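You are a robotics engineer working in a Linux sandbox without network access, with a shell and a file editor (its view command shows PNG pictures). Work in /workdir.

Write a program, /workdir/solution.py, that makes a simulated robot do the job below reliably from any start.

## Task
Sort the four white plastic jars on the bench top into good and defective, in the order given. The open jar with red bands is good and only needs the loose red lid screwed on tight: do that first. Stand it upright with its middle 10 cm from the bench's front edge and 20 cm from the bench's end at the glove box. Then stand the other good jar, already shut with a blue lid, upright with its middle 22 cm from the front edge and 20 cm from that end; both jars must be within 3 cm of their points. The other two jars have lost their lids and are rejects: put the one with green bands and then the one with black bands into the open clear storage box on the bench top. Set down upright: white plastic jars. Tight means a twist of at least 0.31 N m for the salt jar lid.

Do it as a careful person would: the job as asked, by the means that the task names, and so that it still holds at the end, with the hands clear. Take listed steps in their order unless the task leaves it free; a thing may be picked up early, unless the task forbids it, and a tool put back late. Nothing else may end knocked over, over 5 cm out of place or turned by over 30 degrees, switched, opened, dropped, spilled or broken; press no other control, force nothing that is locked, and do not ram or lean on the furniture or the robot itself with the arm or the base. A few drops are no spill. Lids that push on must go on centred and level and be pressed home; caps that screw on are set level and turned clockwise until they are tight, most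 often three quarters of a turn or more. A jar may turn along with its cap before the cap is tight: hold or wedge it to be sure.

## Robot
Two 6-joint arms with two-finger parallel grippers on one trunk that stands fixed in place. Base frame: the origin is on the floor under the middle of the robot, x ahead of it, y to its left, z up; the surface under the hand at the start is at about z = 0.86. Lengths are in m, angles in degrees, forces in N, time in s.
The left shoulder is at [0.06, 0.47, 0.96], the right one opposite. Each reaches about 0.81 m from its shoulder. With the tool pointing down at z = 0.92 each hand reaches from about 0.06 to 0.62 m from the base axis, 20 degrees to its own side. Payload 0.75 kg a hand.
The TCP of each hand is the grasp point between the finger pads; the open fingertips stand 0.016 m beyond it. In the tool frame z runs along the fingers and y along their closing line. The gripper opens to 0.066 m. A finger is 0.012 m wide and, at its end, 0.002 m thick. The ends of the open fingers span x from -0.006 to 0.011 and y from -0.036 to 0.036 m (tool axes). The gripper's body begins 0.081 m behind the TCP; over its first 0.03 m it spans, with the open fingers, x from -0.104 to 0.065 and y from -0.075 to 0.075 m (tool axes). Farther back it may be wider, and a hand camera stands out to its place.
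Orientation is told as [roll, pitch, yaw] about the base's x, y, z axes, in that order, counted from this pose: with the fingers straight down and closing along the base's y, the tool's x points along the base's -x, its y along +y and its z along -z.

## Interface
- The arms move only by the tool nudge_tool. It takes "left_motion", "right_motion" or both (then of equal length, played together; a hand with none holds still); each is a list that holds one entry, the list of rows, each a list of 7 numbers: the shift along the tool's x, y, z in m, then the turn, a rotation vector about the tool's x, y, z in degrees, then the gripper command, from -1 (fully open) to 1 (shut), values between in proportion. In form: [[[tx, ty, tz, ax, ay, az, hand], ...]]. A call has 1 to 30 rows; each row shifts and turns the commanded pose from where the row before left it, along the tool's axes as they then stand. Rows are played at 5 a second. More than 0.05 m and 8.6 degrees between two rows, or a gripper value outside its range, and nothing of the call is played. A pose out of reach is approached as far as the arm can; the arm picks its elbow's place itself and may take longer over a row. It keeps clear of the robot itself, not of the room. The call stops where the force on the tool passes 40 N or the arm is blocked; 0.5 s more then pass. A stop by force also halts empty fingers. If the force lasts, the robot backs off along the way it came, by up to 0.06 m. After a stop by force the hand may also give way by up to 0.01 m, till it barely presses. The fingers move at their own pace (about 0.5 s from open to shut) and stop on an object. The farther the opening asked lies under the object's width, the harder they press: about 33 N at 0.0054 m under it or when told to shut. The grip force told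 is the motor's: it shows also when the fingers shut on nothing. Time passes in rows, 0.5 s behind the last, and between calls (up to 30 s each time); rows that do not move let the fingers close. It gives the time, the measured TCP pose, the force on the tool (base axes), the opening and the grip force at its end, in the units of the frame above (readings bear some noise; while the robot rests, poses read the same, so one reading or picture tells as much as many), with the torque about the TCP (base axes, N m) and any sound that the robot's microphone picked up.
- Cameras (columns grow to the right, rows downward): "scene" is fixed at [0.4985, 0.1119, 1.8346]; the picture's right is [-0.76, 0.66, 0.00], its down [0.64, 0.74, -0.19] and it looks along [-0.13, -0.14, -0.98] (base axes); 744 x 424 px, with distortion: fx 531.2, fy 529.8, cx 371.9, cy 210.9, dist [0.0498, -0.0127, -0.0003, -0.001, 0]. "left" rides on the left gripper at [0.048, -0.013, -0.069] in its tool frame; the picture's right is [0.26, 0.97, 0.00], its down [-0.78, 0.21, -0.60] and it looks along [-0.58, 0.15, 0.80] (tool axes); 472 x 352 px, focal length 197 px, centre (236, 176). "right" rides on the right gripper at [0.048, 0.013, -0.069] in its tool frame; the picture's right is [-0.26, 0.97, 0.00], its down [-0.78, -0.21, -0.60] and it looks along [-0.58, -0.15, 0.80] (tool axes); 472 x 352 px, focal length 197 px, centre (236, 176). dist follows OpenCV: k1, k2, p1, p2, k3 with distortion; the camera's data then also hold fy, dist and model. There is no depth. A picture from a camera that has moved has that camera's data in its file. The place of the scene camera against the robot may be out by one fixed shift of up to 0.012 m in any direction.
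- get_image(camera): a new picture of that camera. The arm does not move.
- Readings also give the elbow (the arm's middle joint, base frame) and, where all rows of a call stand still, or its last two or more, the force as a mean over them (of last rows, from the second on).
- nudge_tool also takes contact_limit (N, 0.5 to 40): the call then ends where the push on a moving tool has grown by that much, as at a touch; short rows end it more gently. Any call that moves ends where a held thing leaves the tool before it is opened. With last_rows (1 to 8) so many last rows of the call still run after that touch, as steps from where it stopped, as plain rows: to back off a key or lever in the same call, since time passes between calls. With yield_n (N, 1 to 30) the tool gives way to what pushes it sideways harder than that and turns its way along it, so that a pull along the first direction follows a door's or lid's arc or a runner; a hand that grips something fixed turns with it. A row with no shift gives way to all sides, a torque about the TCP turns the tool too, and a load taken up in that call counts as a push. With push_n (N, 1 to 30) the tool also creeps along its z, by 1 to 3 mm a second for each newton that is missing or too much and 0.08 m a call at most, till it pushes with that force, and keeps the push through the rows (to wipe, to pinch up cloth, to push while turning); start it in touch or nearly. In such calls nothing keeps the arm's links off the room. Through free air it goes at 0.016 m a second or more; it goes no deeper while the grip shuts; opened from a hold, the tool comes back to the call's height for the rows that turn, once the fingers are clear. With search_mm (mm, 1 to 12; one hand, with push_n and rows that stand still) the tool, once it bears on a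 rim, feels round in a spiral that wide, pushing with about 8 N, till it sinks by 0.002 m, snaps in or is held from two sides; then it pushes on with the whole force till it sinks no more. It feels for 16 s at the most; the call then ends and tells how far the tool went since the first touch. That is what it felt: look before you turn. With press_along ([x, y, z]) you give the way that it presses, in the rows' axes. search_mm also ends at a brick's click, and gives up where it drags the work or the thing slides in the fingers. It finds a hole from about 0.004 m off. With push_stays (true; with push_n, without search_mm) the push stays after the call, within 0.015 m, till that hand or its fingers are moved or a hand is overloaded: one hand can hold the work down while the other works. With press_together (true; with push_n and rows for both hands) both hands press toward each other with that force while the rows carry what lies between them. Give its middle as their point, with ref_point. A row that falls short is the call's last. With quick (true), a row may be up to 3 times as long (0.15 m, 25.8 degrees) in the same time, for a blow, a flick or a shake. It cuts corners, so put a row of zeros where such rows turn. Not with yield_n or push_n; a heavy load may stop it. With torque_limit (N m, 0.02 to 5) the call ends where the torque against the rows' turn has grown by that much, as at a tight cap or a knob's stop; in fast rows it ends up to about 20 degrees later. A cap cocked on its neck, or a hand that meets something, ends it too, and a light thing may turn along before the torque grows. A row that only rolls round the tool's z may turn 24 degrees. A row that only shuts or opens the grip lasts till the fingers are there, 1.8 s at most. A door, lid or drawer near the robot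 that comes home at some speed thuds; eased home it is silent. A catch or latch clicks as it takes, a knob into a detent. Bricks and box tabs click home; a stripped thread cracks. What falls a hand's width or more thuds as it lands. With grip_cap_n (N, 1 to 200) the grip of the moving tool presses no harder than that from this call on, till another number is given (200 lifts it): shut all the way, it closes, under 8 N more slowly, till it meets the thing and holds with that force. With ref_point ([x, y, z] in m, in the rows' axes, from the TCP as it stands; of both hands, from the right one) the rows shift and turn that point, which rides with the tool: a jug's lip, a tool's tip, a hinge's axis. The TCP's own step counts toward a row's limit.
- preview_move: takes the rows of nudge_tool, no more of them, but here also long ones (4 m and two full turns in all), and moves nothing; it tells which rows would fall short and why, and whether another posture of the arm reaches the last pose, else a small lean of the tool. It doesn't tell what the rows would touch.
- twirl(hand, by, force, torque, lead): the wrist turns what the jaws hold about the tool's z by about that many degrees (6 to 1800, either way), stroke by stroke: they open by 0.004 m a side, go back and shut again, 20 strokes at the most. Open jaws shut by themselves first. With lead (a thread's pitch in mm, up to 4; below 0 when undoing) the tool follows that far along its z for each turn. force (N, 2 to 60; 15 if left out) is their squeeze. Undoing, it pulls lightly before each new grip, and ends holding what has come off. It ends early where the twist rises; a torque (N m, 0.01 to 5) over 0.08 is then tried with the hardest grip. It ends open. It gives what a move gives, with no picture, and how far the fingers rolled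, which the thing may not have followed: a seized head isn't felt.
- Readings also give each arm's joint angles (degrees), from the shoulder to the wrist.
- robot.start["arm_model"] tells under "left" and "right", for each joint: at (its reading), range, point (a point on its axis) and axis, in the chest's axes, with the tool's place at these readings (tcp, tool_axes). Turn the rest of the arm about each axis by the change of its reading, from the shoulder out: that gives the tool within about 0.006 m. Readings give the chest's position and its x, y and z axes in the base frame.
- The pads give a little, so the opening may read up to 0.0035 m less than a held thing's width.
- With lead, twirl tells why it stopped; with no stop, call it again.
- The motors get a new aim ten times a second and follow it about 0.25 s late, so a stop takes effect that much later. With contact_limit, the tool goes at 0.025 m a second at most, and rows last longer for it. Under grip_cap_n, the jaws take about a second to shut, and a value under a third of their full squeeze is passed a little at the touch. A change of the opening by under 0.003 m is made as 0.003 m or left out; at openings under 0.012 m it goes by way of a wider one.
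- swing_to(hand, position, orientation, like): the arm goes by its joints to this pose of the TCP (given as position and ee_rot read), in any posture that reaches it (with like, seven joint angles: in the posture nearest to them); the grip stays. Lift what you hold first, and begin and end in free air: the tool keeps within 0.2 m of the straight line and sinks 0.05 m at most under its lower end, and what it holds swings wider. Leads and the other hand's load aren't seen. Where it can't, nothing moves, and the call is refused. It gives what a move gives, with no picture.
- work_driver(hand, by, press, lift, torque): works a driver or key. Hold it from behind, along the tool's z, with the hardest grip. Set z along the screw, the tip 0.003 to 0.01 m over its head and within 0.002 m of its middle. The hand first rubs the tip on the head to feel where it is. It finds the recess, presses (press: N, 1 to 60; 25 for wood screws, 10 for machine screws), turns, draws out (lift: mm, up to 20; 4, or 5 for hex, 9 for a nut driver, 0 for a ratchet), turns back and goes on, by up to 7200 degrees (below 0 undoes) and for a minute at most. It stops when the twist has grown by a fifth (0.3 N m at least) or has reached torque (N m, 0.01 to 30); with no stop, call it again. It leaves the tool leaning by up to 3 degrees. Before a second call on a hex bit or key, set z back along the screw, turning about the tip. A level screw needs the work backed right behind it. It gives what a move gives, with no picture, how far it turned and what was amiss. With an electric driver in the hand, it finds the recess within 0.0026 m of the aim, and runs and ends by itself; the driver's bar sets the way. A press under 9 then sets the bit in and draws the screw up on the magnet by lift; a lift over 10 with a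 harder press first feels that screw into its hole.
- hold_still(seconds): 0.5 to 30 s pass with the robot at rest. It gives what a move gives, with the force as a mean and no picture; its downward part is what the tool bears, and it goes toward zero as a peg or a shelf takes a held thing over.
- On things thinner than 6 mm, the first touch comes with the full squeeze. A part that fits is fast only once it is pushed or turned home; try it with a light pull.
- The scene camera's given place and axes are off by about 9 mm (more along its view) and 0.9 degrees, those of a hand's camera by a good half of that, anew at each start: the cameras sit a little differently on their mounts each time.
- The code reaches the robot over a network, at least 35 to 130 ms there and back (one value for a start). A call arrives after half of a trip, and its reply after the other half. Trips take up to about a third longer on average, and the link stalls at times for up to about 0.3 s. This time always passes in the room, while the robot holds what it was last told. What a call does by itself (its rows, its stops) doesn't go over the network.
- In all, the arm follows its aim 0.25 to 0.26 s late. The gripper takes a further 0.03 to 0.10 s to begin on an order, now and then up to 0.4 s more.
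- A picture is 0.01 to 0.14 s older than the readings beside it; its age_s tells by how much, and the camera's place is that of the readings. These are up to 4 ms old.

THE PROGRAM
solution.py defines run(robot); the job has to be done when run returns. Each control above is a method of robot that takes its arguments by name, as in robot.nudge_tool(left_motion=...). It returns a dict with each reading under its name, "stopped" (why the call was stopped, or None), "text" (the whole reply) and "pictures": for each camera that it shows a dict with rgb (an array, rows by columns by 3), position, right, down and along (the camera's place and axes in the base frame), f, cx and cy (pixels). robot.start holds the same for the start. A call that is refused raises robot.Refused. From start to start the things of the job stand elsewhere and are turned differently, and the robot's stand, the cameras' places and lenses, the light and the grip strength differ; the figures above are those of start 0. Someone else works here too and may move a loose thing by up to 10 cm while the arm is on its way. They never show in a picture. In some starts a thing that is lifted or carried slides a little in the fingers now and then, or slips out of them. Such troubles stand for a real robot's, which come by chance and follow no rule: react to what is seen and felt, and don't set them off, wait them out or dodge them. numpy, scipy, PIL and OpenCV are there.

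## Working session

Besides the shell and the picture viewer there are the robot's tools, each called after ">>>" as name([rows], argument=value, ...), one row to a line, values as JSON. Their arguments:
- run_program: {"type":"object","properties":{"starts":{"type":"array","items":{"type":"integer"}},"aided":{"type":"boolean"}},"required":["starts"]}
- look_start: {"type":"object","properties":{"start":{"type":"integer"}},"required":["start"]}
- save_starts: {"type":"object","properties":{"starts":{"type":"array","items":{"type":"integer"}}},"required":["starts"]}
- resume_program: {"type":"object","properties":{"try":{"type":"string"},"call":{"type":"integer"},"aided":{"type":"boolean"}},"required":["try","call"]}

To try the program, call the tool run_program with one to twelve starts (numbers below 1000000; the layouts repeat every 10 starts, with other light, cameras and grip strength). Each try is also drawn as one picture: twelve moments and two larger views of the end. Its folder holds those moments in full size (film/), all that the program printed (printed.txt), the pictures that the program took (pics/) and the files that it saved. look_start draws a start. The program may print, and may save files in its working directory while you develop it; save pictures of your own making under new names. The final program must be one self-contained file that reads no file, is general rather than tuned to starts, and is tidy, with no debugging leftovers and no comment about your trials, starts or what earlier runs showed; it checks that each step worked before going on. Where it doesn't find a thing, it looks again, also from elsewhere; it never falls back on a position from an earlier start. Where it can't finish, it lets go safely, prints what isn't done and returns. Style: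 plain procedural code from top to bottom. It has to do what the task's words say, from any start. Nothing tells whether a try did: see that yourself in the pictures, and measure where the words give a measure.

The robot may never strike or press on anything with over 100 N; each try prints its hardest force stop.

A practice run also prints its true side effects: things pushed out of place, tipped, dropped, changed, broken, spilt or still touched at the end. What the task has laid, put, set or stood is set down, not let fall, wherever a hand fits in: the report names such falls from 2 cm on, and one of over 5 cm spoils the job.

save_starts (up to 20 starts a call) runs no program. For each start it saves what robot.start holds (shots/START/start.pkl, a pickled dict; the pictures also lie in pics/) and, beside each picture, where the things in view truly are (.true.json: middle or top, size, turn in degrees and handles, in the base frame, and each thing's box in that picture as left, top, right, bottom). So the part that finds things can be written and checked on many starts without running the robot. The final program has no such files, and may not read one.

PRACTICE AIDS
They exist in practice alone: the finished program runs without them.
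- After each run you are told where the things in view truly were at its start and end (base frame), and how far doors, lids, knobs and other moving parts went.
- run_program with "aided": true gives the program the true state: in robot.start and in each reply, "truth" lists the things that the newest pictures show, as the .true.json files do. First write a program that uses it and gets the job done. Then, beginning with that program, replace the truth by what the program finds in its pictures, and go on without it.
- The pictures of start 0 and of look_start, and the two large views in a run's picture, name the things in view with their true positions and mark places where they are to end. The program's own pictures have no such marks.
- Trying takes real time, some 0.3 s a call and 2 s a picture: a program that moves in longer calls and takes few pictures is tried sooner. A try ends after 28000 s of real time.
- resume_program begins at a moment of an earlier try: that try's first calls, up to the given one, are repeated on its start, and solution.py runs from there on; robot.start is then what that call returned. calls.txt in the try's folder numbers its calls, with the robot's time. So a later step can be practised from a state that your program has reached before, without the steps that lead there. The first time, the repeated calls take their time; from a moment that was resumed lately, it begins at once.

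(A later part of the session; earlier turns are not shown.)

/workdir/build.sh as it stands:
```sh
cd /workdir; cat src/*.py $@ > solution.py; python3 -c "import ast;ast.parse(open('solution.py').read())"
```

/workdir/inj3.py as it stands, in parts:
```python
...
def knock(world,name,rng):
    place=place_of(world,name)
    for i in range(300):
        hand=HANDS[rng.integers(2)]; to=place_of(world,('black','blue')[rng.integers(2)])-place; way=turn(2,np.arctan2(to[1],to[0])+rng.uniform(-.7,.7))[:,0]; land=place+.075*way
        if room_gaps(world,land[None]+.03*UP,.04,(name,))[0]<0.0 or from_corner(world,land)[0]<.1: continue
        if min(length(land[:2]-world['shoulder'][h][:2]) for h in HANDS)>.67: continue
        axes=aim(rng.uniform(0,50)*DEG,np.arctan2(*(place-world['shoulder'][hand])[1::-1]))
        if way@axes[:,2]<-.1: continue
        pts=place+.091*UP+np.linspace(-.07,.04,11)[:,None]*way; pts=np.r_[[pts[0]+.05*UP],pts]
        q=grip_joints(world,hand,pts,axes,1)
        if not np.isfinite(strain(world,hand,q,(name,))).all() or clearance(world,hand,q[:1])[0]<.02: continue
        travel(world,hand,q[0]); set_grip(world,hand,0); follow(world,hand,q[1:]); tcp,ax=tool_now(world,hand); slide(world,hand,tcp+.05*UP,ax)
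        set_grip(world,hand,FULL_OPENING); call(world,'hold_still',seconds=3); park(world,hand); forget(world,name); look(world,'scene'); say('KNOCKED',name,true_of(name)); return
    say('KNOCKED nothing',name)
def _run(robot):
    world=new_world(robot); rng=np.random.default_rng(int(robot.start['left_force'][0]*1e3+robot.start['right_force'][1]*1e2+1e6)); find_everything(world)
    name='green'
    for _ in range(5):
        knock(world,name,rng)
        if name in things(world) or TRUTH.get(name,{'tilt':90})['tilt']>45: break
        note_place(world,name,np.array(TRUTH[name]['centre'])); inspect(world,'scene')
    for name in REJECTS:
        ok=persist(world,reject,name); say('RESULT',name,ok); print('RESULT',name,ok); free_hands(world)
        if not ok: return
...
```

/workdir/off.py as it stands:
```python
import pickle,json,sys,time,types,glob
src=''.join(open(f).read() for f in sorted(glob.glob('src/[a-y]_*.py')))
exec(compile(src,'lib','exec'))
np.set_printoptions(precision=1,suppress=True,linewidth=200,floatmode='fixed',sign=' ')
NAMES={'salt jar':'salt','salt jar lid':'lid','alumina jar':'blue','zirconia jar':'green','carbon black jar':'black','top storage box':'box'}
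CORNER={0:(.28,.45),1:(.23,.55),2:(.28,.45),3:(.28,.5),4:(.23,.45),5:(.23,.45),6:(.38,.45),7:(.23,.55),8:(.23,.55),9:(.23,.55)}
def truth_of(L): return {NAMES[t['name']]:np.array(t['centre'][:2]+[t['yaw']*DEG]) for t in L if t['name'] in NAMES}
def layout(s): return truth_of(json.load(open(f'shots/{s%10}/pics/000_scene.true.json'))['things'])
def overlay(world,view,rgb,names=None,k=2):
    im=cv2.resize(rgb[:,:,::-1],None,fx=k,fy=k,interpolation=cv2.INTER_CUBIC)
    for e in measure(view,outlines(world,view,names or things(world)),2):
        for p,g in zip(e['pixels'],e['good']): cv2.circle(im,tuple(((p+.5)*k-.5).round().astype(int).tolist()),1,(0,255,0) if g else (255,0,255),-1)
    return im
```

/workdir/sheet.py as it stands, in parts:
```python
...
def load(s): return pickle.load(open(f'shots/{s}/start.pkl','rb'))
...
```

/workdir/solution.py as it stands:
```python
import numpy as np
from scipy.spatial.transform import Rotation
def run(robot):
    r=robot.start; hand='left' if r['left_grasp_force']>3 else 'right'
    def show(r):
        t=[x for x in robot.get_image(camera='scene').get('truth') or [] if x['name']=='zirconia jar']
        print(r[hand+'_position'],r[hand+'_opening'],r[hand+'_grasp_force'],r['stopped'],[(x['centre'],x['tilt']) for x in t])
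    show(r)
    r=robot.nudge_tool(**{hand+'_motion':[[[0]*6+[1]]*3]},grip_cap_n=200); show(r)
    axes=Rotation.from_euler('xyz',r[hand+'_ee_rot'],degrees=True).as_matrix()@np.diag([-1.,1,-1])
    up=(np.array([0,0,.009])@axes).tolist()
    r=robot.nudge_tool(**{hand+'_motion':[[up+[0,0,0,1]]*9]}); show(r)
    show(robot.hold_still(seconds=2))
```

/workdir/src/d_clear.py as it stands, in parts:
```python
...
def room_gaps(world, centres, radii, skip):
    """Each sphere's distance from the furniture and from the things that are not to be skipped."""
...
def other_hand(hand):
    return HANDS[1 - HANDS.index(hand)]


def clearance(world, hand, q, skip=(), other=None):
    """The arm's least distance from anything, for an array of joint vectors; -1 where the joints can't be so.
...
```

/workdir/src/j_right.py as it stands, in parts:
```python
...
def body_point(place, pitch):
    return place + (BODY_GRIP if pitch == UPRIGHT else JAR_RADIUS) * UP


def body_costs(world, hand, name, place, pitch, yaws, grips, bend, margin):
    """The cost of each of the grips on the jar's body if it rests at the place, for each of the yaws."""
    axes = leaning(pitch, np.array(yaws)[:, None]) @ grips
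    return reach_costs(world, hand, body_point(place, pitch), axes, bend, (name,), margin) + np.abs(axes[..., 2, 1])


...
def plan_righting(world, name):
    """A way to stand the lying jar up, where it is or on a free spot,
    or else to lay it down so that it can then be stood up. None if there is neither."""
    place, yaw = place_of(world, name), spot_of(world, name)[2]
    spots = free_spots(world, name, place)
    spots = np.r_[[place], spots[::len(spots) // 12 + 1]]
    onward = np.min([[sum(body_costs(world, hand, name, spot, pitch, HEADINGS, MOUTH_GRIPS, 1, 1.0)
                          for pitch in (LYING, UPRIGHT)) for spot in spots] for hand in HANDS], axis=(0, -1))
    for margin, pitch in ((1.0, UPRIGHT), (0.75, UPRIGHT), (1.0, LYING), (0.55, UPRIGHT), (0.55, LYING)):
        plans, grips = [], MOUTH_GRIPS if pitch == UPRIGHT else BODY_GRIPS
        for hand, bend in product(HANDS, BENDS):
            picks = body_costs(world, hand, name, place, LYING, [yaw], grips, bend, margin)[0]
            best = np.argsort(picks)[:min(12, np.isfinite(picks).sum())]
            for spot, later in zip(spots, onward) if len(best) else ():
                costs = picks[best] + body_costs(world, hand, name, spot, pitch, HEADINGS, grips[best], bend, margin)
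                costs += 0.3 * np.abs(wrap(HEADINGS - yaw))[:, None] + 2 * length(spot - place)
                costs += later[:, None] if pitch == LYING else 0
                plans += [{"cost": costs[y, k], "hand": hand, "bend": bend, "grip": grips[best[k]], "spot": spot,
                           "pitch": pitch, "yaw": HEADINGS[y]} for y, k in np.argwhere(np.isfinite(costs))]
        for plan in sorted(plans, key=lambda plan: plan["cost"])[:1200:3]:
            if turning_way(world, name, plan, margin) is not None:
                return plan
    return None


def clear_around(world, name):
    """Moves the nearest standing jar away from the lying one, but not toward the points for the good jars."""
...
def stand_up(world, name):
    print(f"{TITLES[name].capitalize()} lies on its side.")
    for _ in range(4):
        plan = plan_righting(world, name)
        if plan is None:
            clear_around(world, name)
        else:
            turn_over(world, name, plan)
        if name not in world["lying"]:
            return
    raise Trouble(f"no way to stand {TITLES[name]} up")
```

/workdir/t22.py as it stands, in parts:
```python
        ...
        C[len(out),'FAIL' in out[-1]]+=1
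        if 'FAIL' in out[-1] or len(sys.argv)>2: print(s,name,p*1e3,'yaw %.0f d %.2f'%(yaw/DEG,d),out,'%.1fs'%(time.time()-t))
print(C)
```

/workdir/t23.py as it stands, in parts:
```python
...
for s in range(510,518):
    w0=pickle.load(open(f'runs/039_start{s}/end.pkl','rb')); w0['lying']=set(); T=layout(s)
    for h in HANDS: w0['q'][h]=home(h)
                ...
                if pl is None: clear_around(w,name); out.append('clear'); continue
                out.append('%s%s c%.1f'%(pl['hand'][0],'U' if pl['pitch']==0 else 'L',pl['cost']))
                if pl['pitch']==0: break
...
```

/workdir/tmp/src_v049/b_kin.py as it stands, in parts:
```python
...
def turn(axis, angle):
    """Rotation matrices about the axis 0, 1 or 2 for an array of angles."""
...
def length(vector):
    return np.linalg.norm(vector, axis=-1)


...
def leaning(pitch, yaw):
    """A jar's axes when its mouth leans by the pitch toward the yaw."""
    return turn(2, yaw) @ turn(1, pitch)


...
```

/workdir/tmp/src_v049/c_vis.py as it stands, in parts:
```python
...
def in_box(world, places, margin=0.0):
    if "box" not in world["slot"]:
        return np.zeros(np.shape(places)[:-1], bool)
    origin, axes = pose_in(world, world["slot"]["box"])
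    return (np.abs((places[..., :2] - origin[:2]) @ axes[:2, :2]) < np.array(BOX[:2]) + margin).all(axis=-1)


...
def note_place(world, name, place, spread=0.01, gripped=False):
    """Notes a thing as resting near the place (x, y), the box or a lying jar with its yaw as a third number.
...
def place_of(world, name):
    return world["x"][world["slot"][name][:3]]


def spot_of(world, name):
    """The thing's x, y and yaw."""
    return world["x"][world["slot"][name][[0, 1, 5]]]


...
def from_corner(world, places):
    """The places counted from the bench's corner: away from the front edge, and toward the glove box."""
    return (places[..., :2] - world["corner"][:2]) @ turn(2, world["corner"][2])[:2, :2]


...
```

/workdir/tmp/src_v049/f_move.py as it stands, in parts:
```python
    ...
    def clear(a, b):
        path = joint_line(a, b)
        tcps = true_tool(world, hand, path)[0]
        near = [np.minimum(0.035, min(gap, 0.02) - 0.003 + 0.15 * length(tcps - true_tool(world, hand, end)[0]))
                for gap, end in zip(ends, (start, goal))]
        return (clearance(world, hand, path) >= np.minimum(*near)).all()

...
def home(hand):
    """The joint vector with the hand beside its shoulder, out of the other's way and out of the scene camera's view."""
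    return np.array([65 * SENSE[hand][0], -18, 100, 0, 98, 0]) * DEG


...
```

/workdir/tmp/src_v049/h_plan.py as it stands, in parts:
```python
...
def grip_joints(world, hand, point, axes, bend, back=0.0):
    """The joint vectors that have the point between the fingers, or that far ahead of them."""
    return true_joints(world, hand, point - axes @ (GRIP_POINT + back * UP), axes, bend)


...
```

>>> resume_program(try="050_start619", call=339, aided=true)

```text
start 619: the program ran to its end; ended at 416 s after 7 calls; force stops 0; side effects: zirconia jar is still touched; picture: runs/057_start619/film.png
truly, at the start (base frame, m): salt jar middle [0.344, 0.125, 0.906], turned 82.0 degrees; front strip of the bench top [0.37, -0.5, 0.86], turned -90.0 degrees; alumina jar middle [0.522, 0.091, 0.906], turned -101.0 degrees; zirconia jar middle [0.519, -0.036, 0.906], turned 43.0 degrees; top storage box middle [0.367, -0.199, 0.911], turned -80.0 degrees; carbon black jar middle [0.35, -0.029, 0.906], turned -8.0 degrees; salt jar lid middle [0.29, 0.044, 0.868], turned -90.0 degrees; alumina jar lid middle [0.522, 0.091, 0.948], turned -101.0 degrees; airlock door clamp middle [0.643, 0.195, 1.1], turned to -0.0 degrees (shut 0.0, open 90.0); sponge middle [0.56, 0.224, 0.876]; argon refill valve middle [0.633, 0.347, 1.025], turned to -0.0 degrees (shut 0.0, open 90.0); marker pen middle [0.55, 0.384, 0.869], turned -82.0 degrees
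truly, at the end (base frame, m): salt jar middle [0.333, 0.351, 0.906], turned 77.0 degrees; front strip of the bench top [0.37, -0.5, 0.86], turned -90.0 degrees; alumina jar middle [0.454, 0.351, 0.906], turned -122.0 degrees; zirconia jar middle [0.45, 0.009, 0.955], turned 57.0 degrees; top storage box middle [0.367, -0.199, 0.911], turned -80.0 degrees; carbon black jar middle [0.35, -0.029, 0.906], turned -8.0 degrees; sponge middle [0.56, 0.224, 0.876]; airlock door clamp middle [0.643, 0.195, 1.1], turned to -0.0 degrees (shut 0.0, open 90.0); alumina jar lid middle [0.454, 0.351, 0.948], turned -122.0 degrees; salt jar lid middle [0.333, 0.351, 0.949], turned -10.0 degrees; vial cap middle [0.77, -0.12, 0.92], turned -104.0 degrees; vial middle [0.77, -0.12, 0.893], turned -104.0 degrees; vial cap middle [0.77, -0.151, 0.92], turned -96.0 degrees; vial middle [0.77, -0.151, 0.893], turned -96.0 degrees; vial cap middle [0.77, -0.182, 0.92], turned -88.0 degrees; vial cap middle [0.804, -0.12, 0.956], turned -72.0 degrees
truly, parts that move: airlock door clamp turns from 0 (shut) to 90 (open) degrees: -0 at the start, -0 to -0 on the way, -0 at the end; argon refill valve turns from 0 (shut) to 90 (open) degrees: -0 at the start, -0 to -0 on the way, -0 at the end
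[0.4309, 0.0188, 0.8923] 0.0584 10.3 None [([0.453, 0.008, 0.889], 91)]
[0.4308, 0.0189, 0.8922] 0.058 20.7 None [([0.453, 0.008, 0.889], 91)]
[0.4287, 0.0205, 0.9565] 0.0579 21.4 None [([0.45, 0.009, 0.953], 89)]
[0.4289, 0.0203, 0.9583] 0.0579 21.4 None [([0.45, 0.009, 0.955], 89)]
```

```bash
cd /workdir && sed -i 's/grip_cap_n=200/grip_cap_n=12/' solution.py
```

```text
(no output)
```

>>> resume_program(try="050_start619", call=339, aided=true)

```text
start 619: the program ran to its end; ended at 416 s after 7 calls; force stops 0; side effects: zirconia jar is still touched; picture: runs/058_start619/film.png
truly, at the start (base frame, m): salt jar middle [0.344, 0.125, 0.906], turned 82.0 degrees; front strip of the bench top [0.37, -0.5, 0.86], turned -90.0 degrees; alumina jar middle [0.522, 0.091, 0.906], turned -101.0 degrees; zirconia jar middle [0.519, -0.036, 0.906], turned 43.0 degrees; top storage box middle [0.367, -0.199, 0.911], turned -80.0 degrees; carbon black jar middle [0.35, -0.029, 0.906], turned -8.0 degrees; salt jar lid middle [0.29, 0.044, 0.868], turned -90.0 degrees; alumina jar lid middle [0.522, 0.091, 0.948], turned -101.0 degrees; airlock door clamp middle [0.643, 0.195, 1.1], turned to -0.0 degrees (shut 0.0, open 90.0); sponge middle [0.56, 0.224, 0.876]; argon refill valve middle [0.633, 0.347, 1.025], turned to -0.0 degrees (shut 0.0, open 90.0); marker pen middle [0.55, 0.384, 0.869], turned -82.0 degrees
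truly, at the end (base frame, m): salt jar middle [0.333, 0.351, 0.906], turned 77.0 degrees; front strip of the bench top [0.37, -0.5, 0.86], turned -90.0 degrees; alumina jar middle [0.454, 0.351, 0.906], turned -122.0 degrees; zirconia jar middle [0.45, 0.009, 0.955], turned 58.0 degrees; top storage box middle [0.367, -0.199, 0.911], turned -80.0 degrees; carbon black jar middle [0.35, -0.029, 0.906], turned -8.0 degrees; sponge middle [0.56, 0.224, 0.876]; airlock door clamp middle [0.643, 0.195, 1.1], turned to -0.0 degrees (shut 0.0, open 90.0); alumina jar lid middle [0.454, 0.351, 0.948], turned -122.0 degrees; salt jar lid middle [0.333, 0.351, 0.949], turned -10.0 degrees; vial cap middle [0.77, -0.12, 0.92], turned -104.0 degrees; vial middle [0.77, -0.12, 0.893], turned -104.0 degrees; vial cap middle [0.77, -0.151, 0.92], turned -96.0 degrees; vial middle [0.77, -0.151, 0.893], turned -96.0 degrees; vial cap middle [0.77, -0.182, 0.92], turned -88.0 degrees; vial cap middle [0.804, -0.12, 0.956], turned -72.0 degrees
truly, parts that move: airlock door clamp turns from 0 (shut) to 90 (open) degrees: -0 at the start, -0 to -0 on the way, -0 at the end; argon refill valve turns from 0 (shut) to 90 (open) degrees: -0 at the start, -0 to -0 on the way, -0 at the end
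[0.4309, 0.0188, 0.8923] 0.0584 10.3 None [([0.453, 0.008, 0.889], 91)]
[0.4308, 0.0189, 0.8923] 0.0584 10.8 None [([0.453, 0.008, 0.889], 91)]
[0.4285, 0.0207, 0.9565] 0.0583 10.9 None [([0.45, 0.009, 0.953], 89)]
[0.4286, 0.0205, 0.9582] 0.0583 10.1 None [([0.45, 0.009, 0.955], 89)]
```

```bash
cd /workdir; ls runs/056_start561/*.pkl runs/056_start562/*.pkl; cat > t24.py <<'E'
exec(open('off.py').read())
for run in ('056_start561','056_start562'):
    w=pickle.load(open(f'runs/{run}/end.pkl','rb')); name='green'
    place,yaw=place_of(w,name),spot_of(w,name)[2]; print(run,place*1e3,yaw/DEG)
    for hand,bend in product(HANDS,BENDS):
        axes=leaning(LYING,yaw)@BODY_GRIPS
        q=np.array([grip_joints(w,hand,body_point(place,LYING),axes,bend,b) for b in (0,HOVER/2,HOVER)])
        gap=clearance(w,hand,q,(name,),home(other_hand(hand)))
        c=body_costs(w,hand,name,place,LYING,[yaw],BODY_GRIPS,bend,.55)[0]
        for k in range(len(axes)):
            if np.isfinite(q[:,k]).all(): print('  ',hand,bend,'tilt',(35,48,60,74,90,105,120,135)[k//10],'spin',(k%10//2-2)*12,'flip',k%2,'q',q[0,k]/DEG,'gap',gap[:,k]*1e3,'%.1f'%c[k]) if gap[:,k].min()>-.5 else 0
    print(w['limits']['right']/DEG)
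E
python3 t24.py
```

```text
runs/056_start561/end.pkl
runs/056_start561/f065.pkl
runs/056_start561/f074.pkl
runs/056_start561/f075.pkl
runs/056_start561/f076.pkl
runs/056_start561/f077.pkl
runs/056_start561/f078.pkl
runs/056_start562/end.pkl
runs/056_start562/f045.pkl
runs/056_start562/f098.pkl
runs/056_start562/f099.pkl
runs/056_start562/f100.pkl
runs/056_start562/f101.pkl
056_start561 [586.5 -30.7 860.0] 68.79134866879228
   right 1 tilt 120 spin -24 flip 0 q [ 42.8  51.4  47.5  -7.2  41.5 -28.1] gap [ 30.2  57.9  63.9] 1.7
   right 1 tilt 120 spin -24 flip 1 q [ 42.4  50.3  50.1  -7.0  39.9 151.7] gap [ 30.2  57.9  61.1] 1.6
   right 1 tilt 120 spin -12 flip 0 q [ 39.6  57.5  33.3   6.5  55.2 -33.3] gap [ 36.7  66.3  92.7] 2.7
   right 1 tilt 120 spin -12 flip 1 q [  39.3   55.7   37.5    6.9   53.0  146.0] gap [ 36.7  66.3  89.6] 2.5
   right 1 tilt 135 spin -24 flip 0 q [ 39.4  45.3  64.9  18.1  18.9 -52.5] gap [ 30.9  53.5  53.0] 1.3
   right 1 tilt 135 spin -24 flip 1 q [  39.0   45.0   66.2   19.8   18.0  125.5] gap [ 30.9  53.5  53.3] 1.4
   right 1 tilt 135 spin -12 flip 0 q [ 36.8  48.2  57.5  28.7  31.1 -54.4] gap [ 37.5  61.7  75.6] 1.0
   right 1 tilt 135 spin -12 flip 1 q [  36.5   47.7   59.2   30.0   30.2  124.0] gap [ 36.4  60.6  74.4] 1.0
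   right 1 tilt 135 spin 0 flip 0 q [ 34.2  52.7  48.2  35.2  43.5 -51.1] gap [ 44.5  69.2  86.6] 1.3
   right 1 tilt 135 spin 0 flip 1 q [  34.0   51.9   50.4   36.3   42.4  127.3] gap [ 38.7  63.4  81.6] 1.2
   right 1 tilt 135 spin 12 flip 0 q [ 31.8  59.6  35.3  40.4  56.1 -44.6] gap [ 29.2  57.6  69.1] 2.7
   right 1 tilt 135 spin 12 flip 1 q [  31.6   58.2   39.0   41.4   54.6  133.5] gap [ 35.0  60.6  64.2] 2.4
   right -1 tilt 135 spin -24 flip 0 q [  39.4   45.3   64.9 -161.9  -23.2  127.5] gap [ 30.9  53.5  53.0] 1.4
   right -1 tilt 135 spin -24 flip 1 q [  39.0   45.0   66.2 -160.2  -22.4  -54.5] gap [ 30.9  53.5  53.3] 1.4
   right -1 tilt 135 spin -12 flip 0 q [  36.8   48.2   57.5 -151.3  -35.4  125.6] gap [ 37.5  61.7  75.6] 1.1
   right -1 tilt 135 spin -12 flip 1 q [  36.5   47.7   59.2 -150.0  -34.5  -56.0] gap [ 36.4  60.6  74.4] 1.0
   right -1 tilt 135 spin 0 flip 0 q [  34.2   52.7   48.2 -144.8  -47.8  128.9] gap [ 44.5  69.2  86.6] 1.6
   right -1 tilt 135 spin 0 flip 1 q [  34.0   51.9   50.4 -143.7  -46.7  -52.7] gap [ 38.7  63.4  81.6] 1.3
   right -1 tilt 135 spin 12 flip 0 q [  31.8   59.6   35.3 -139.6  -60.5  135.4] gap [ 29.2  57.6  69.1] 2.9
   right -1 tilt 135 spin 12 flip 1 q [  31.6   58.2   39.0 -138.6  -58.9  -46.5] gap [ 35.0  60.6  64.2] 2.5
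[[-175.0  175.0]
 [-104.0   70.0]
 [   2.0  178.0]
 [-175.0  175.0]
 [-105.0  126.0]
 [-175.0  175.0]]
056_start562 [619.0 -86.2 860.0] 54.19391722864538
   right 1 tilt 120 spin -24 flip 0 q [ 39.0  49.7  50.9 -18.9  44.6 -13.2] gap [ 30.2  57.9  69.2] 1.4
   right 1 tilt 120 spin -24 flip 1 q [ 38.7  48.5  53.7 -19.1  43.0 167.1] gap [ 30.2  56.6  52.7] 1.3
   right 1 tilt 120 spin -12 flip 0 q [ 35.6  52.7  43.0  -2.5  52.4 -21.5] gap [ 36.7  66.3  87.0] 1.9
   right 1 tilt 120 spin -12 flip 1 q [ 35.3  51.2  46.4  -2.4  50.5 158.2] gap [ 36.7  59.5  53.3] 1.7
   right 1 tilt 120 spin 0 flip 0 q [ 32.1  58.5  31.0  10.3  63.3 -24.7] gap [  43.7   74.0  100.2] inf
   right 1 tilt 120 spin 0 flip 1 q [  31.9   56.1   36.1   10.7   60.6  154.4] gap [ 43.7  61.7  57.1] 2.4
   right 1 tilt 135 spin -24 flip 0 q [ 36.3  42.9  69.7 -10.6  18.1 -21.0] gap [ 30.9  53.6  34.4] 1.3
   right 1 tilt 135 spin -24 flip 1 q [ 36.0  42.5  71.1 -10.2  16.9 158.6] gap [ 30.9  37.1  12.8] 2.5
   right 1 tilt 135 spin -12 flip 0 q [ 33.3  44.3  65.1  14.4  26.0 -37.6] gap [ 37.5  61.7  50.9] 0.8
   right 1 tilt 135 spin -12 flip 1 q [  33.1   43.8   66.8   15.6   24.9  141.0] gap [ 36.4  36.7  12.8] 1.9
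   right 1 tilt 135 spin 0 flip 0 q [ 30.3  46.8  59.6  28.4  35.5 -42.6] gap [ 44.5  69.2  72.0] 0.5
   right 1 tilt 135 spin 0 flip 1 q [  30.1   46.2   61.6   29.6   34.4  135.8] gap [ 38.7  38.9  17.8] 1.1
   right 1 tilt 135 spin 12 flip 0 q [ 27.5  50.5  53.1  37.9  45.3 -42.4] gap [ 37.5  61.7  78.2] 1.1
   right 1 tilt 135 spin 12 flip 1 q [  27.4   49.7   55.5   39.0   44.1  136.0] gap [ 36.4  43.7  28.6] 1.0
   right 1 tilt 135 spin 24 flip 0 q [ 24.9  55.4  45.6  45.5  54.6 -39.1] gap [ 30.9  53.6  76.2] 2.0
   right 1 tilt 135 spin 24 flip 1 q [  24.8   54.2   48.6   46.5   53.5  139.1] gap [ 30.9  50.4  38.6] 1.8
   right -1 tilt 120 spin -24 flip 0 q [ 39.0  49.7  50.9 161.1 -44.5 166.8] gap [ 30.2  57.9  69.2] 1.8
   right -1 tilt 120 spin -24 flip 1 q [ 38.7  48.5  53.7 160.9 -42.9 -12.9] gap [ 30.2  56.6  52.7] 1.4
   right -1 tilt 120 spin 0 flip 0 q [  32.1   58.5   31.0 -169.7  -63.2  155.3] gap [  43.7   74.0  100.2] inf
   right -1 tilt 120 spin 0 flip 1 q [  31.9   56.1   36.1 -169.3  -60.5  -25.6] gap [ 43.7  61.7  57.1] 2.6
   right -1 tilt 135 spin -24 flip 0 q [ 36.3  42.9  69.7 169.4 -18.0 159.0] gap [ 30.9  53.6  34.4] 1.7
   right -1 tilt 135 spin -24 flip 1 q [ 36.0  42.5  71.1 169.8 -16.8 -21.4] gap [ 30.9  37.1  12.8] 2.6
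   right -1 tilt 135 spin -12 flip 0 q [  33.3   44.3   65.1 -165.6  -25.9  142.4] gap [ 37.5  61.7  50.9] 1.1
   right -1 tilt 135 spin -12 flip 1 q [  33.1   43.8   66.8 -164.4  -24.8  -39.0] gap [ 36.4  36.7  12.8] 2.1
   right -1 tilt 135 spin 0 flip 0 q [  30.3   46.8   59.6 -151.6  -35.4  137.4] gap [ 44.5  69.2  72.0] 0.8
   right -1 tilt 135 spin 0 flip 1 q [  30.1   46.2   61.6 -150.4  -34.3  -44.2] gap [ 38.7  38.9  17.8] 1.2
   right -1 tilt 135 spin 12 flip 0 q [  27.5   50.5   53.1 -142.1  -45.1  137.6] gap [ 37.5  61.7  78.2] 1.3
   right -1 tilt 135 spin 12 flip 1 q [  27.4   49.7   55.5 -141.0  -44.0  -44.0] gap [ 36.4  43.7  28.6] 1.1
   right -1 tilt 135 spin 24 flip 0 q [  24.9   55.4   45.6 -134.5  -54.5  140.9] gap [ 30.9  53.6  76.2] 2.2
   right -1 tilt 135 spin 24 flip 1 q [  24.8   54.2   48.6 -133.5  -53.3  -40.9] gap [ 30.9  50.4  38.6] 1.8
[[-175.0  175.0]
 [-104.0   70.0]
 [   2.0  178.0]
 [-175.0  175.0]
 [-105.0  126.0]
 [-175.0  175.0]]
```

```bash
cd /workdir && python3 - <<'E'
p='src/j_right.py'
s=open(p).read()
old='''                          for pitch in (LYING, UPRIGHT)) for spot in spots] for hand in HANDS], axis=(0, -1))
'''
new=old+'''    reach = np.min([length(spots - world["shoulder"][hand]) for hand in HANDS], axis=0)
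    onward = np.minimum(onward, np.where(reach < reach[0] - 0.04, 15 * reach, np.inf)[:, None])
'''
assert old in s
s=s.replace(old,new)
s=s.replace('''    or else to lay it down so that it can then be stood up. None if there is neither."""''','''    or else to lay it down where it can then be stood up or is at least nearer. None if there is no such way."""''')
s=s.replace("for _ in range(4):\n        plan = plan_righting","for _ in range(5):\n        plan = plan_righting")
open(p,'w').write(s)
E
cat > t25.py <<'E'
exec(open('off.py').read())
import copy,collections
def pick_up(w,n,h,g): w['moving']=n
def put_down(w,t): note_place(w,w['moving'],t[:2])
def solve(w,name):
    out=[]
    try:
        for k in range(5):
            pl=plan_righting(w,name)
            if pl is None: clear_around(w,name); out.append('clear'); continue
            out.append('%s%s c%.1f'%(pl['hand'][0],'U' if pl['pitch']==0 else 'L',pl['cost']))
            if pl['pitch']==0: break
            note_place(w,name,np.r_[pl['spot'][:2],pl['yaw']])
        else: out.append('FAIL5')
    except Trouble: out.append('FAIL')
    return out
if sys.argv[1]=='d':
    for run in ('056_start561','056_start562'):
        print(run,solve(pickle.load(open(f'runs/{run}/end.pkl','rb')),'green'),flush=True)
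    sys.exit()
rng=np.random.default_rng(int(sys.argv[1])); C=collections.Counter()
for s in range(510,518):
    w0=pickle.load(open(f'runs/039_start{s}/end.pkl','rb')); w0['lying']=set(); T=layout(s)
    for h in HANDS: w0['q'][h]=home(h)
    for i in range(3):
        w=copy.deepcopy(w0); name='green'; w['boxed'].clear(); note_place(w,'black',T['black'][:2])
        while True:
            p=T[name][:2]+rng.uniform(.05,.13)*turn(2,rng.uniform(0,7))[:2,0]; q=np.r_[p,BENCH_Z+.03]
            if room_gaps(w,q[None],.05,(name,))[0]>0 and from_corner(w,p)[0]>.04 and not in_box(w,q): break
        yaw=rng.uniform(-np.pi,np.pi); w['lying'].add(name); note_place(w,name,np.r_[p,yaw]); t=time.time()
        d=min(length(p-w['shoulder'][h][:2]) for h in HANDS); out=solve(w,name); C['FAIL' in out[-1]]+=1
        print(s,p*1e3,'yaw %.0f d %.2f'%(yaw/DEG,d),out,'%.1fs'%(time.time()-t),flush=True)
print(C)
E
(python3 t25.py d; timeout 480 python3 t25.py 1) > tmp/t25_1.txt 2>&1 & timeout 560 python3 t25.py 2 > tmp/t25_2.txt 2>&1; wait; cat tmp/t25_*.txt
```

```text
056_start561 ['rL c11.5', 'lU c1.8']
056_start562 ['rL c10.8', 'rU c5.6']
510 [683.8 -25.1] yaw -128 d 0.77 ['FAIL'] 5.4s
510 [ 526.7   45.0] yaw -28 d 0.63 ['lL c1.5', 'lU c0.6'] 13.2s
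510 [691.2 -40.0] yaw 91 d 0.76 ['FAIL'] 5.4s
511 [ 450.4    6.9] yaw 104 d 0.61 ['lU c0.9'] 7.7s
511 [438.8 -64.4] yaw -132 d 0.55 ['rL c3.9', 'lU c0.7'] 13.9s
511 [ 525.0   19.4] yaw -86 d 0.65 ['rU c1.7'] 7.1s
512 [496.0 -45.3] yaw -5 d 0.61 ['rL c2.0', 'lU c0.7'] 13.4s
512 [653.8 -91.3] yaw 81 d 0.70 ['rL c4.0', 'lU c0.6'] 12.4s
512 [504.5 -59.9] yaw -122 d 0.60 ['rU c3.1'] 6.8s
513 [ 516.8 -108.7] yaw 100 d 0.58 ['lU c4.6'] 5.3s
513 [635.1 -39.4] yaw -166 d 0.72 ['rL c3.0', 'lU c0.5'] 13.4s
513 [ 524.8 -106.6] yaw 127 d 0.59 ['rU c2.7'] 5.6s
514 [473.9 -13.6] yaw 122 d 0.62 ['lU c1.3'] 7.7s
514 [554.2 -13.2] yaw 115 d 0.67 ['lU c1.6'] 7.2s
514 [ 572.9 -181.1] yaw -111 d 0.59 ['rU c1.3'] 7.7s
515 [ 602.2   40.1] yaw -151 d 0.69 ['rL c3.1', 'lU c0.3'] 14.4s
515 [ 690.6 -100.8] yaw 136 d 0.73 ['FAIL'] 5.9s
515 [ 546.1   11.5] yaw -177 d 0.67 ['lU c1.4'] 6.9s
516 [ 715.7 -296.3] yaw 121 d 0.68 ['FAIL'] 3.4s
516 [ 687.7 -127.6] yaw 50 d 0.72 ['rL c4.4', 'lU c1.3'] 8.4s
516 [ 785.4 -149.0] yaw -126 d 0.79 ['FAIL'] 3.5s
517 [ 672.6   42.2] yaw -28 d 0.75 ['FAIL'] 5.5s
517 [ 679.7   60.6] yaw 62 d 0.74 ['FAIL'] 5.5s
517 [692.7 -14.7] yaw 139 d 0.78 ['FAIL'] 5.8s
Counter({False: 16, True: 8})
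510 [ 563.8    3.6] yaw 113 d 0.69 ['lU c1.4'] 6.4s
510 [ 570.9 -108.0] yaw 82 d 0.63 ['clear', 'FAIL'] 12.3s
510 [659.2 -33.5] yaw -81 d 0.74 ['FAIL'] 5.4s
511 [ 441.1 -135.2] yaw -126 d 0.51 ['rL c3.2', 'lU c0.5'] 15.3s
511 [ 510.7 -146.6] yaw -28 d 0.55 ['rU c2.0'] 6.6s
511 [601.9 -14.7] yaw 66 d 0.71 ['rL c2.9', 'lU c0.3'] 14.3s
512 [558.9 -68.4] yaw -55 d 0.64 ['rU c2.4'] 5.9s
512 [ 628.8 -151.1] yaw 99 d 0.65 ['rL c3.5', 'lU c0.5'] 12.0s
512 [ 612.1 -133.0] yaw -10 d 0.65 ['rL c2.2', 'lU c0.7'] 12.4s
513 [ 614.2   18.9] yaw -142 d 0.71 ['rL c3.7', 'lU c0.4'] 13.1s
513 [602.9 -59.1] yaw 65 d 0.68 ['rL c2.3', 'lU c0.5'] 11.4s
513 [463.6 -90.7] yaw 34 d 0.55 ['clear', 'rL c2.2', 'rU c0.8'] 17.0s
514 [ 448.9 -219.0] yaw 119 d 0.46 ['rU c1.6'] 6.7s
514 [ 510.1 -197.0] yaw -58 d 0.53 ['rU c0.9'] 7.1s
514 [503.3 -16.3] yaw -144 d 0.63 ['rU c1.7'] 7.3s
515 [ 586.6 -123.0] yaw -16 d 0.63 ['rL c2.1', 'lU c0.3'] 14.0s
515 [ 686.4 -122.5] yaw -41 d 0.72 ['FAIL'] 5.8s
515 [469.4 -39.1] yaw -109 d 0.59 ['lL c2.2', 'lU c0.4'] 14.7s
516 [ 702.0 -139.1] yaw 37 d 0.72 ['rL c4.9', 'lU c1.3'] 8.4s
516 [ 741.4 -191.8] yaw 120 d 0.74 ['FAIL'] 3.6s
516 [ 625.1 -200.7] yaw -4 d 0.63 ['rL c10.8', 'rL c1.9', 'lU c0.8'] 12.8s
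517 [648.3 -63.2] yaw 27 d 0.72 ['FAIL'] 5.4s
517 [ 582.0  171.2] yaw 68 d 0.60 ['lL c2.4', 'lU c0.3'] 13.4s
517 [ 674.4   71.4] yaw -73 d 0.73 ['FAIL'] 5.7s
Counter({False: 18, True: 6})
```

```bash
cd /workdir; bash build.sh dbg.py inj3.py; awk 'length>120' src/*.py | wc -l
```

```text
0
```

>>> run_program(starts=[561,562,571,572], aided=true)

```text
start 561: the program ran to its end; ended at 526 s after 407 calls; force stops 0; side effects: none; picture: runs/059_start561/film.png
truly, at the start (base frame, m): salt jar middle [0.316, 0.092, 0.906], turned -176.0 degrees; front strip of the bench top [0.37, -0.5, 0.86], turned -90.0 degrees; alumina jar middle [0.515, 0.073, 0.906], turned -114.0 degrees; zirconia jar middle [0.513, -0.062, 0.906], turned -71.0 degrees; top storage box middle [0.342, -0.296, 0.911], turned 24.0 degrees; carbon black jar middle [0.355, -0.083, 0.906], turned -105.0 degrees; salt jar lid middle [0.29, 0.0, 0.868], turned -90.0 degrees; alumina jar lid middle [0.515, 0.073, 0.948], turned -114.0 degrees; airlock door clamp middle [0.643, 0.195, 1.1], turned to -0.0 degrees (shut 0.0, open 90.0); sponge middle [0.56, 0.18, 0.876]; argon refill valve middle [0.633, 0.347, 1.025], turned to -0.0 degrees (shut 0.0, open 90.0); marker pen middle [0.55, 0.34, 0.869], turned -82.0 degrees
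truly, at the end (base frame, m): salt jar middle [0.316, 0.092, 0.906], turned -176.0 degrees; front strip of the bench top [0.37, -0.5, 0.86], turned -90.0 degrees; alumina jar middle [0.515, 0.073, 0.906], turned -114.0 degrees; zirconia jar middle [0.373, -0.329, 0.91], turned -23.0 degrees; top storage box middle [0.342, -0.296, 0.911], turned 24.0 degrees; carbon black jar middle [0.31, -0.26, 0.91], turned -145.0 degrees; salt jar lid middle [0.29, 0.0, 0.868], turned -90.0 degrees; alumina jar lid middle [0.515, 0.073, 0.948], turned -114.0 degrees
truly, parts that move: airlock door clamp turns from 0 (shut) to 90 (open) degrees: -0 at the start, -0 to -0 on the way, -0 at the end; argon refill valve turns from 0 (shut) to 90 (open) degrees: -0 at the start, -0 to -0 on the way, -0 at the end; box lamp button slides from 0 (shut) to 2 (open) mm: -0 at the start, -0 to -0 on the way, -0 at the end; vacuum valve turns from 0 (shut) to 90 (open) degrees: -0 at the start, -0 to -0 on the way, -0 at the end; vacuum pump button slides from 0 (shut) to 2 (open) mm: -0 at the start, -0 to -0 on the way, -0 at the end; balance tare button slides from 0 (shut) to 2 (open) mm: -0 at the start, -0 to -0 on the way, -0 at the end; balance left door slides from 0 (shut) to 150 (open) mm: 0 at the start, 0 to 0 on the way, 0 at the end; airlock door turns from 0 (shut) to 100 (open) degrees: 0 at the start, 0 to 0 on the way, 0 at the end
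The jar with green bands lies on its side.
RESULT green True
Lost sight of the storage box.
RESULT black True

start 562: the program ran to its end; ended at 307 s after 239 calls; force stops 0; side effects: none; picture: runs/059_start562/film.png
truly, at the start (base frame, m): salt jar middle [0.38, 0.015, 0.906], turned -90.0 degrees; front strip of the bench top [0.42, -0.6, 0.86], turned -90.0 degrees; alumina jar middle [0.552, -0.022, 0.906], turned 55.0 degrees; zirconia jar middle [0.538, -0.147, 0.906], turned -94.0 degrees; top storage box middle [0.412, -0.4, 0.911], turned 9.0 degrees; carbon black jar middle [0.396, -0.16, 0.906], turned 7.0 degrees; salt jar lid middle [0.34, -0.065, 0.868], turned -90.0 degrees; alumina jar lid middle [0.552, -0.022, 0.948], turned 55.0 degrees; airlock door clamp middle [0.693, 0.095, 1.1], turned to -0.0 degrees (shut 0.0, open 90.0); sponge middle [0.61, 0.115, 0.876]
truly, at the end (base frame, m): salt jar middle [0.38, 0.015, 0.906], turned -90.0 degrees; front strip of the bench top [0.42, -0.6, 0.86], turned -90.0 degrees; alumina jar middle [0.552, -0.022, 0.906], turned 55.0 degrees; zirconia jar middle [0.403, -0.355, 0.91], turned -29.0 degrees; top storage box middle [0.412, -0.4, 0.911], turned 9.0 degrees; carbon black jar middle [0.42, -0.444, 0.91], turned 9.0 degrees; salt jar lid middle [0.34, -0.065, 0.868], turned -90.0 degrees
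truly, parts that move: airlock door clamp turns from 0 (shut) to 90 (open) degrees: -0 at the start, -0 to -0 on the way, -0 at the end; argon refill valve turns from 0 (shut) to 90 (open) degrees: -0 at the start, -0 to -0 on the way, -0 at the end; box lamp button slides from 0 (shut) to 2 (open) mm: -0 at the start, -0 to -0 on the way, -0 at the end; vacuum valve turns from 0 (shut) to 90 (open) degrees: -0 at the start, -0 to -0 on the way, -0 at the end; vacuum pump button slides from 0 (shut) to 2 (open) mm: -0 at the start, -0 to -0 on the way, -0 at the end; balance tare button slides from 0 (shut) to 2 (open) mm: -0 at the start, -0 to -0 on the way, -0 at the end; balance right door slides from 0 (shut) to 150 (open) mm: 0 at the start, 0 to 0 on the way, 0 at the end
The jar with green bands lies on its side.
RESULT green True
RESULT black True

start 571: the program ran to its end; ended at 174 s after 156 calls; force stops 0; side effects: none; picture: runs/059_start571/film.png
truly, at the start (base frame, m): salt jar middle [0.316, 0.092, 0.906], turned -176.0 degrees; front strip of the bench top [0.37, -0.5, 0.86], turned -90.0 degrees; alumina jar middle [0.515, 0.073, 0.906], turned -114.0 degrees; zirconia jar middle [0.513, -0.062, 0.906], turned -71.0 degrees; top storage box middle [0.342, -0.296, 0.911], turned 24.0 degrees; carbon black jar middle [0.355, -0.083, 0.906], turned -105.0 degrees; alumina jar lid middle [0.515, 0.073, 0.948], turned -114.0 degrees; salt jar lid middle [0.29, 0.0, 0.868], turned -90.0 degrees; airlock door clamp middle [0.643, 0.195, 1.1], turned to -0.0 degrees (shut 0.0, open 90.0); sponge middle [0.56, 0.18, 0.876]; teaspoon middle [0.54, -0.37, 0.867], turned -86.0 degrees; argon refill valve middle [0.633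, 0.347, 1.025], turned to -0.0 degrees (shut 0.0, open 90.0); marker pen middle [0.55, 0.34, 0.869], turned -82.0 degrees; balance tare button middle [0.652, -0.4, 0.917], slid to -0.0 (shut 0.0, open 0.002)
truly, at the end (base frame, m): salt jar middle [0.316, 0.092, 0.906], turned -176.0 degrees; front strip of the bench top [0.37, -0.5, 0.86], turned -90.0 degrees; alumina jar middle [0.515, 0.073, 0.906], turned -114.0 degrees; zirconia jar middle [0.375, -0.332, 0.91], turned -122.0 degrees; top storage box middle [0.342, -0.296, 0.911], turned 24.0 degrees; carbon black jar middle [0.325, -0.255, 0.91], turned -117.0 degrees; salt jar lid middle [0.29, 0.0, 0.868], turned -90.0 degrees; alumina jar lid middle [0.515, 0.073, 0.948], turned -114.0 degrees
truly, parts that move: airlock door clamp turns from 0 (shut) to 90 (open) degrees: -0 at the start, -0 to -0 on the way, -0 at the end; argon refill valve turns from 0 (shut) to 90 (open) degrees: -0 at the start, -0 to -0 on the way, -0 at the end; balance tare button slides from 0 (shut) to 2 (open) mm: -0 at the start, -0 to -0 on the way, -0 at the end; box lamp button slides from 0 (shut) to 2 (open) mm: -0 at the start, -0 to -0 on the way, -0 at the end; vacuum valve turns from 0 (shut) to 90 (open) degrees: -0 at the start, -0 to -0 on the way, -0 at the end; balance left door slides from 0 (shut) to 150 (open) mm: 0 at the start, 0 to 0 on the way, 0 at the end; balance sliding lid slides from 0 (shut) to 150 (open) mm: 0 at the start, 0 to 0 on the way, 0 at the end; balance right door slides from 0 (shut) to 150 (open) mm: 0 at the start, 0 to 0 on the way, 0 at the end
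RESULT green True
Trouble: the jar with black bands has been moved.
RESULT black True

start 572: the program ran to its end; ended at 196 s after 163 calls; force stops 0; side effects: none; picture: runs/059_start572/film.png
truly, at the start (base frame, m): salt jar middle [0.38, 0.015, 0.906], turned -90.0 degrees; front strip of the bench top [0.42, -0.6, 0.86], turned -90.0 degrees; alumina jar middle [0.552, -0.022, 0.906], turned 55.0 degrees; zirconia jar middle [0.538, -0.147, 0.906], turned -94.0 degrees; top storage box middle [0.412, -0.4, 0.911], turned 9.0 degrees; carbon black jar middle [0.396, -0.16, 0.906], turned 6.0 degrees; salt jar lid middle [0.34, -0.065, 0.868], turned -90.0 degrees; alumina jar lid middle [0.552, -0.022, 0.948], turned 55.0 degrees; airlock door clamp middle [0.693, 0.095, 1.1], turned to -0.0 degrees (shut 0.0, open 90.0); sponge middle [0.61, 0.115, 0.876]
truly, at the end (base frame, m): salt jar middle [0.38, 0.015, 0.906], turned -90.0 degrees; front strip of the bench top [0.42, -0.6, 0.86], turned -90.0 degrees; alumina jar middle [0.552, -0.022, 0.906], turned 55.0 degrees; zirconia jar middle [0.422, -0.354, 0.91], turned -77.0 degrees; top storage box middle [0.412, -0.4, 0.911], turned 9.0 degrees; carbon black jar middle [0.406, -0.446, 0.91], turned 7.0 degrees; salt jar lid middle [0.34, -0.065, 0.868], turned -90.0 degrees
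truly, parts that move: airlock door clamp turns from 0 (shut) to 90 (open) degrees: -0 at the start, -0 to -0 on the way, -0 at the end; argon refill valve turns from 0 (shut) to 90 (open) degrees: -0 at the start, -0 to -0 on the way, -0 at the end; box lamp button slides from 0 (shut) to 2 (open) mm: -0 at the start, -0 to -0 on the way, -0 at the end; vacuum valve turns from 0 (shut) to 90 (open) degrees: -0 at the start, -0 to -0 on the way, -0 at the end; vacuum pump button slides from 0 (shut) to 2 (open) mm: -0 at the start, -0 to -0 on the way, -0 at the end; balance tare button slides from 0 (shut) to 2 (open) mm: -0 at the start, -0 to -0 on the way, -0 at the end; balance left door slides from 0 (shut) to 150 (open) mm: 0 at the start, 0 to 0 on the way, 0 at the end
RESULT green True
RESULT black True
```

```bash
cd /workdir; grep -n "^>\|!!\|faded\|locate\|RESULT\|MOVED" runs/059_start561/dbg.txt | cut -c1-170 | sed -n '/RESULT green/,$p'; echo; grep -l "storage box" runs/0*_start*/printed.txt; grep -h faded runs/0[3-5]*_start*/dbg.txt | awk '{print int($2*10)/10}' | sort | uniq -c
```

```text
176:RESULT green True
177:> free_hands 351.8s []
178:> pick_up 353.9s ('black', 'right', 0, 1, 110)
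186:> put_down 371.7s ['box']
187:   faded 0.34 of 56
188:> survey 373.1s []
194:   locate box set() 0.55 [ 316.0 -322.0]
200:   locate box set() 0.45 [ 313.3 -204.7]
206:   locate box set() 0.44 [ 657.3  151.3]
212:> survey 389.2s [True]
219:   locate box set() 0.48 [ 317.3 -322.0]
226:   locate box set() 0.39 [ 360.0 -240.7]
233:   locate box set() 0.38 [ 657.3  158.0]
240:!! put_down Lost('box') 413.7s  r [350.2 -89.5 976.8] q3 70 q6 -55 F [ 1.8  1.8 -0.5] T [-3.0  2.0  2.0] o 44.2 g 12
241:> free_hands 413.7s []
242:> put_down 413.7s [array([347.3, -81.0, 860.0])]
243:   faded 0.00 of 60
249:   faded 0.00 of 60
261:> back_off 436.6s ['right']
264:> survey 444.1s []
274:   locate box set() 0.64 [ 337.3 -310.0]
284:> pick_up 479.8s ('black', 'right', 15, 1, 60)
292:> put_down 496.5s ['box']
293:   faded 0.05 of 59
299:   faded 0.18 of 49
309:> back_off 519.4s ['right']
312:RESULT black True
313:> free_hands 523.6s []

runs/003_start0/printed.txt
runs/018_start143/printed.txt
runs/059_start561/printed.txt
    422 0
     15 0.1
      9 0.2
      3 0.3
```

```bash
cd /workdir && bash build.sh && cp -r src tmp/src_v060 && md5sum solution.py && wc -l solution.py && awk 'length>120' solution.py | wc -l && grep -n -i "dbg\|debug\|truth\|open(\|pickle\|start [0-9]\|trial\|TODO" solution.py | head; cat src/j_right.py | sed -n 28,75p
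```

```text
b9ba7e9330cbe7c9baa6006b08823cec  solution.py
1864 solution.py
0
        if np.abs(np.diff(path, axis=0)).max() < 15 * DEG and room_gaps(world, high, JAR_SWEEP, (name,)).min() > 0:
            if np.isfinite(strain(world, plan["hand"], path, (name,), margin)).all():
                return path
    return None


def plan_righting(world, name):
    """A way to stand the lying jar up, where it is or on a free spot,
    or else to lay it down where it can then be stood up or is at least nearer. None if there is no such way."""
    place, yaw = place_of(world, name), spot_of(world, name)[2]
    spots = free_spots(world, name, place)
    spots = np.r_[[place], spots[::len(spots) // 12 + 1]]
    onward = np.min([[sum(body_costs(world, hand, name, spot, pitch, HEADINGS, MOUTH_GRIPS, 1, 1.0)
                          for pitch in (LYING, UPRIGHT)) for spot in spots] for hand in HANDS], axis=(0, -1))
    reach = np.min([length(spots - world["shoulder"][hand]) for hand in HANDS], axis=0)
    onward = np.minimum(onward, np.where(reach < reach[0] - 0.04, 15 * reach, np.inf)[:, None])
    for margin, pitch in ((1.0, UPRIGHT), (0.75, UPRIGHT), (1.0, LYING), (0.55, UPRIGHT), (0.55, LYING)):
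        plans, grips = [], MOUTH_GRIPS if pitch == UPRIGHT else BODY_GRIPS
        for hand, bend in product(HANDS, BENDS):
            picks = body_costs(world, hand, name, place, LYING, [yaw], grips, bend, margin)[0]
            best = np.argsort(picks)[:min(12, np.isfinite(picks).sum())]
            for spot, later in zip(spots, onward) if len(best) else ():
                costs = picks[best] + body_costs(world, hand, name, spot, pitch, HEADINGS, grips[best], bend, margin)
                costs += 0.3 * np.abs(wrap(HEADINGS - yaw))[:, None] + 2 * length(spot - place)
                costs += later[:, None] if pitch == LYING else 0
                plans += [{"cost": costs[y, k], "hand": hand, "bend": bend, "grip": grips[best[k]], "spot": spot,
                           "pitch": pitch, "yaw": HEADINGS[y]} for y, k in np.argwhere(np.isfinite(costs))]
        for plan in sorted(plans, key=lambda plan: plan["cost"])[:1200:3]:
            if turning_way(world, name, plan, margin) is not None:
                return plan
    return None


def clear_around(world, name):
    """Moves the nearest standing jar away from the lying one, but not toward the points for the good jars."""
    place = place_of(world, name)
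    gaps = {other: length(place_of(world, other) - place) for other in JARS
            if other not in world["lying"] and other not in world["boxed"]}
    for other in sorted((other for other in gaps if gaps[other] < 0.17), key=gaps.get):
        spots = free_spots(world, other, place_of(world, other))
        spots = spots[(length(spots - place) > 0.19) & (from_corner(world, spots)[:, 1] < -0.33)]
        plan = plan_move(world, other, place_of(world, other), spots[:40:4], 0.75)
        if plan:
            pick_up(world, other, plan["hand"], plan["pick"])
            put_down(world, plan["target"])
            return
    raise Trouble(f"no hand gets at {TITLES[name]} where it lies")
```

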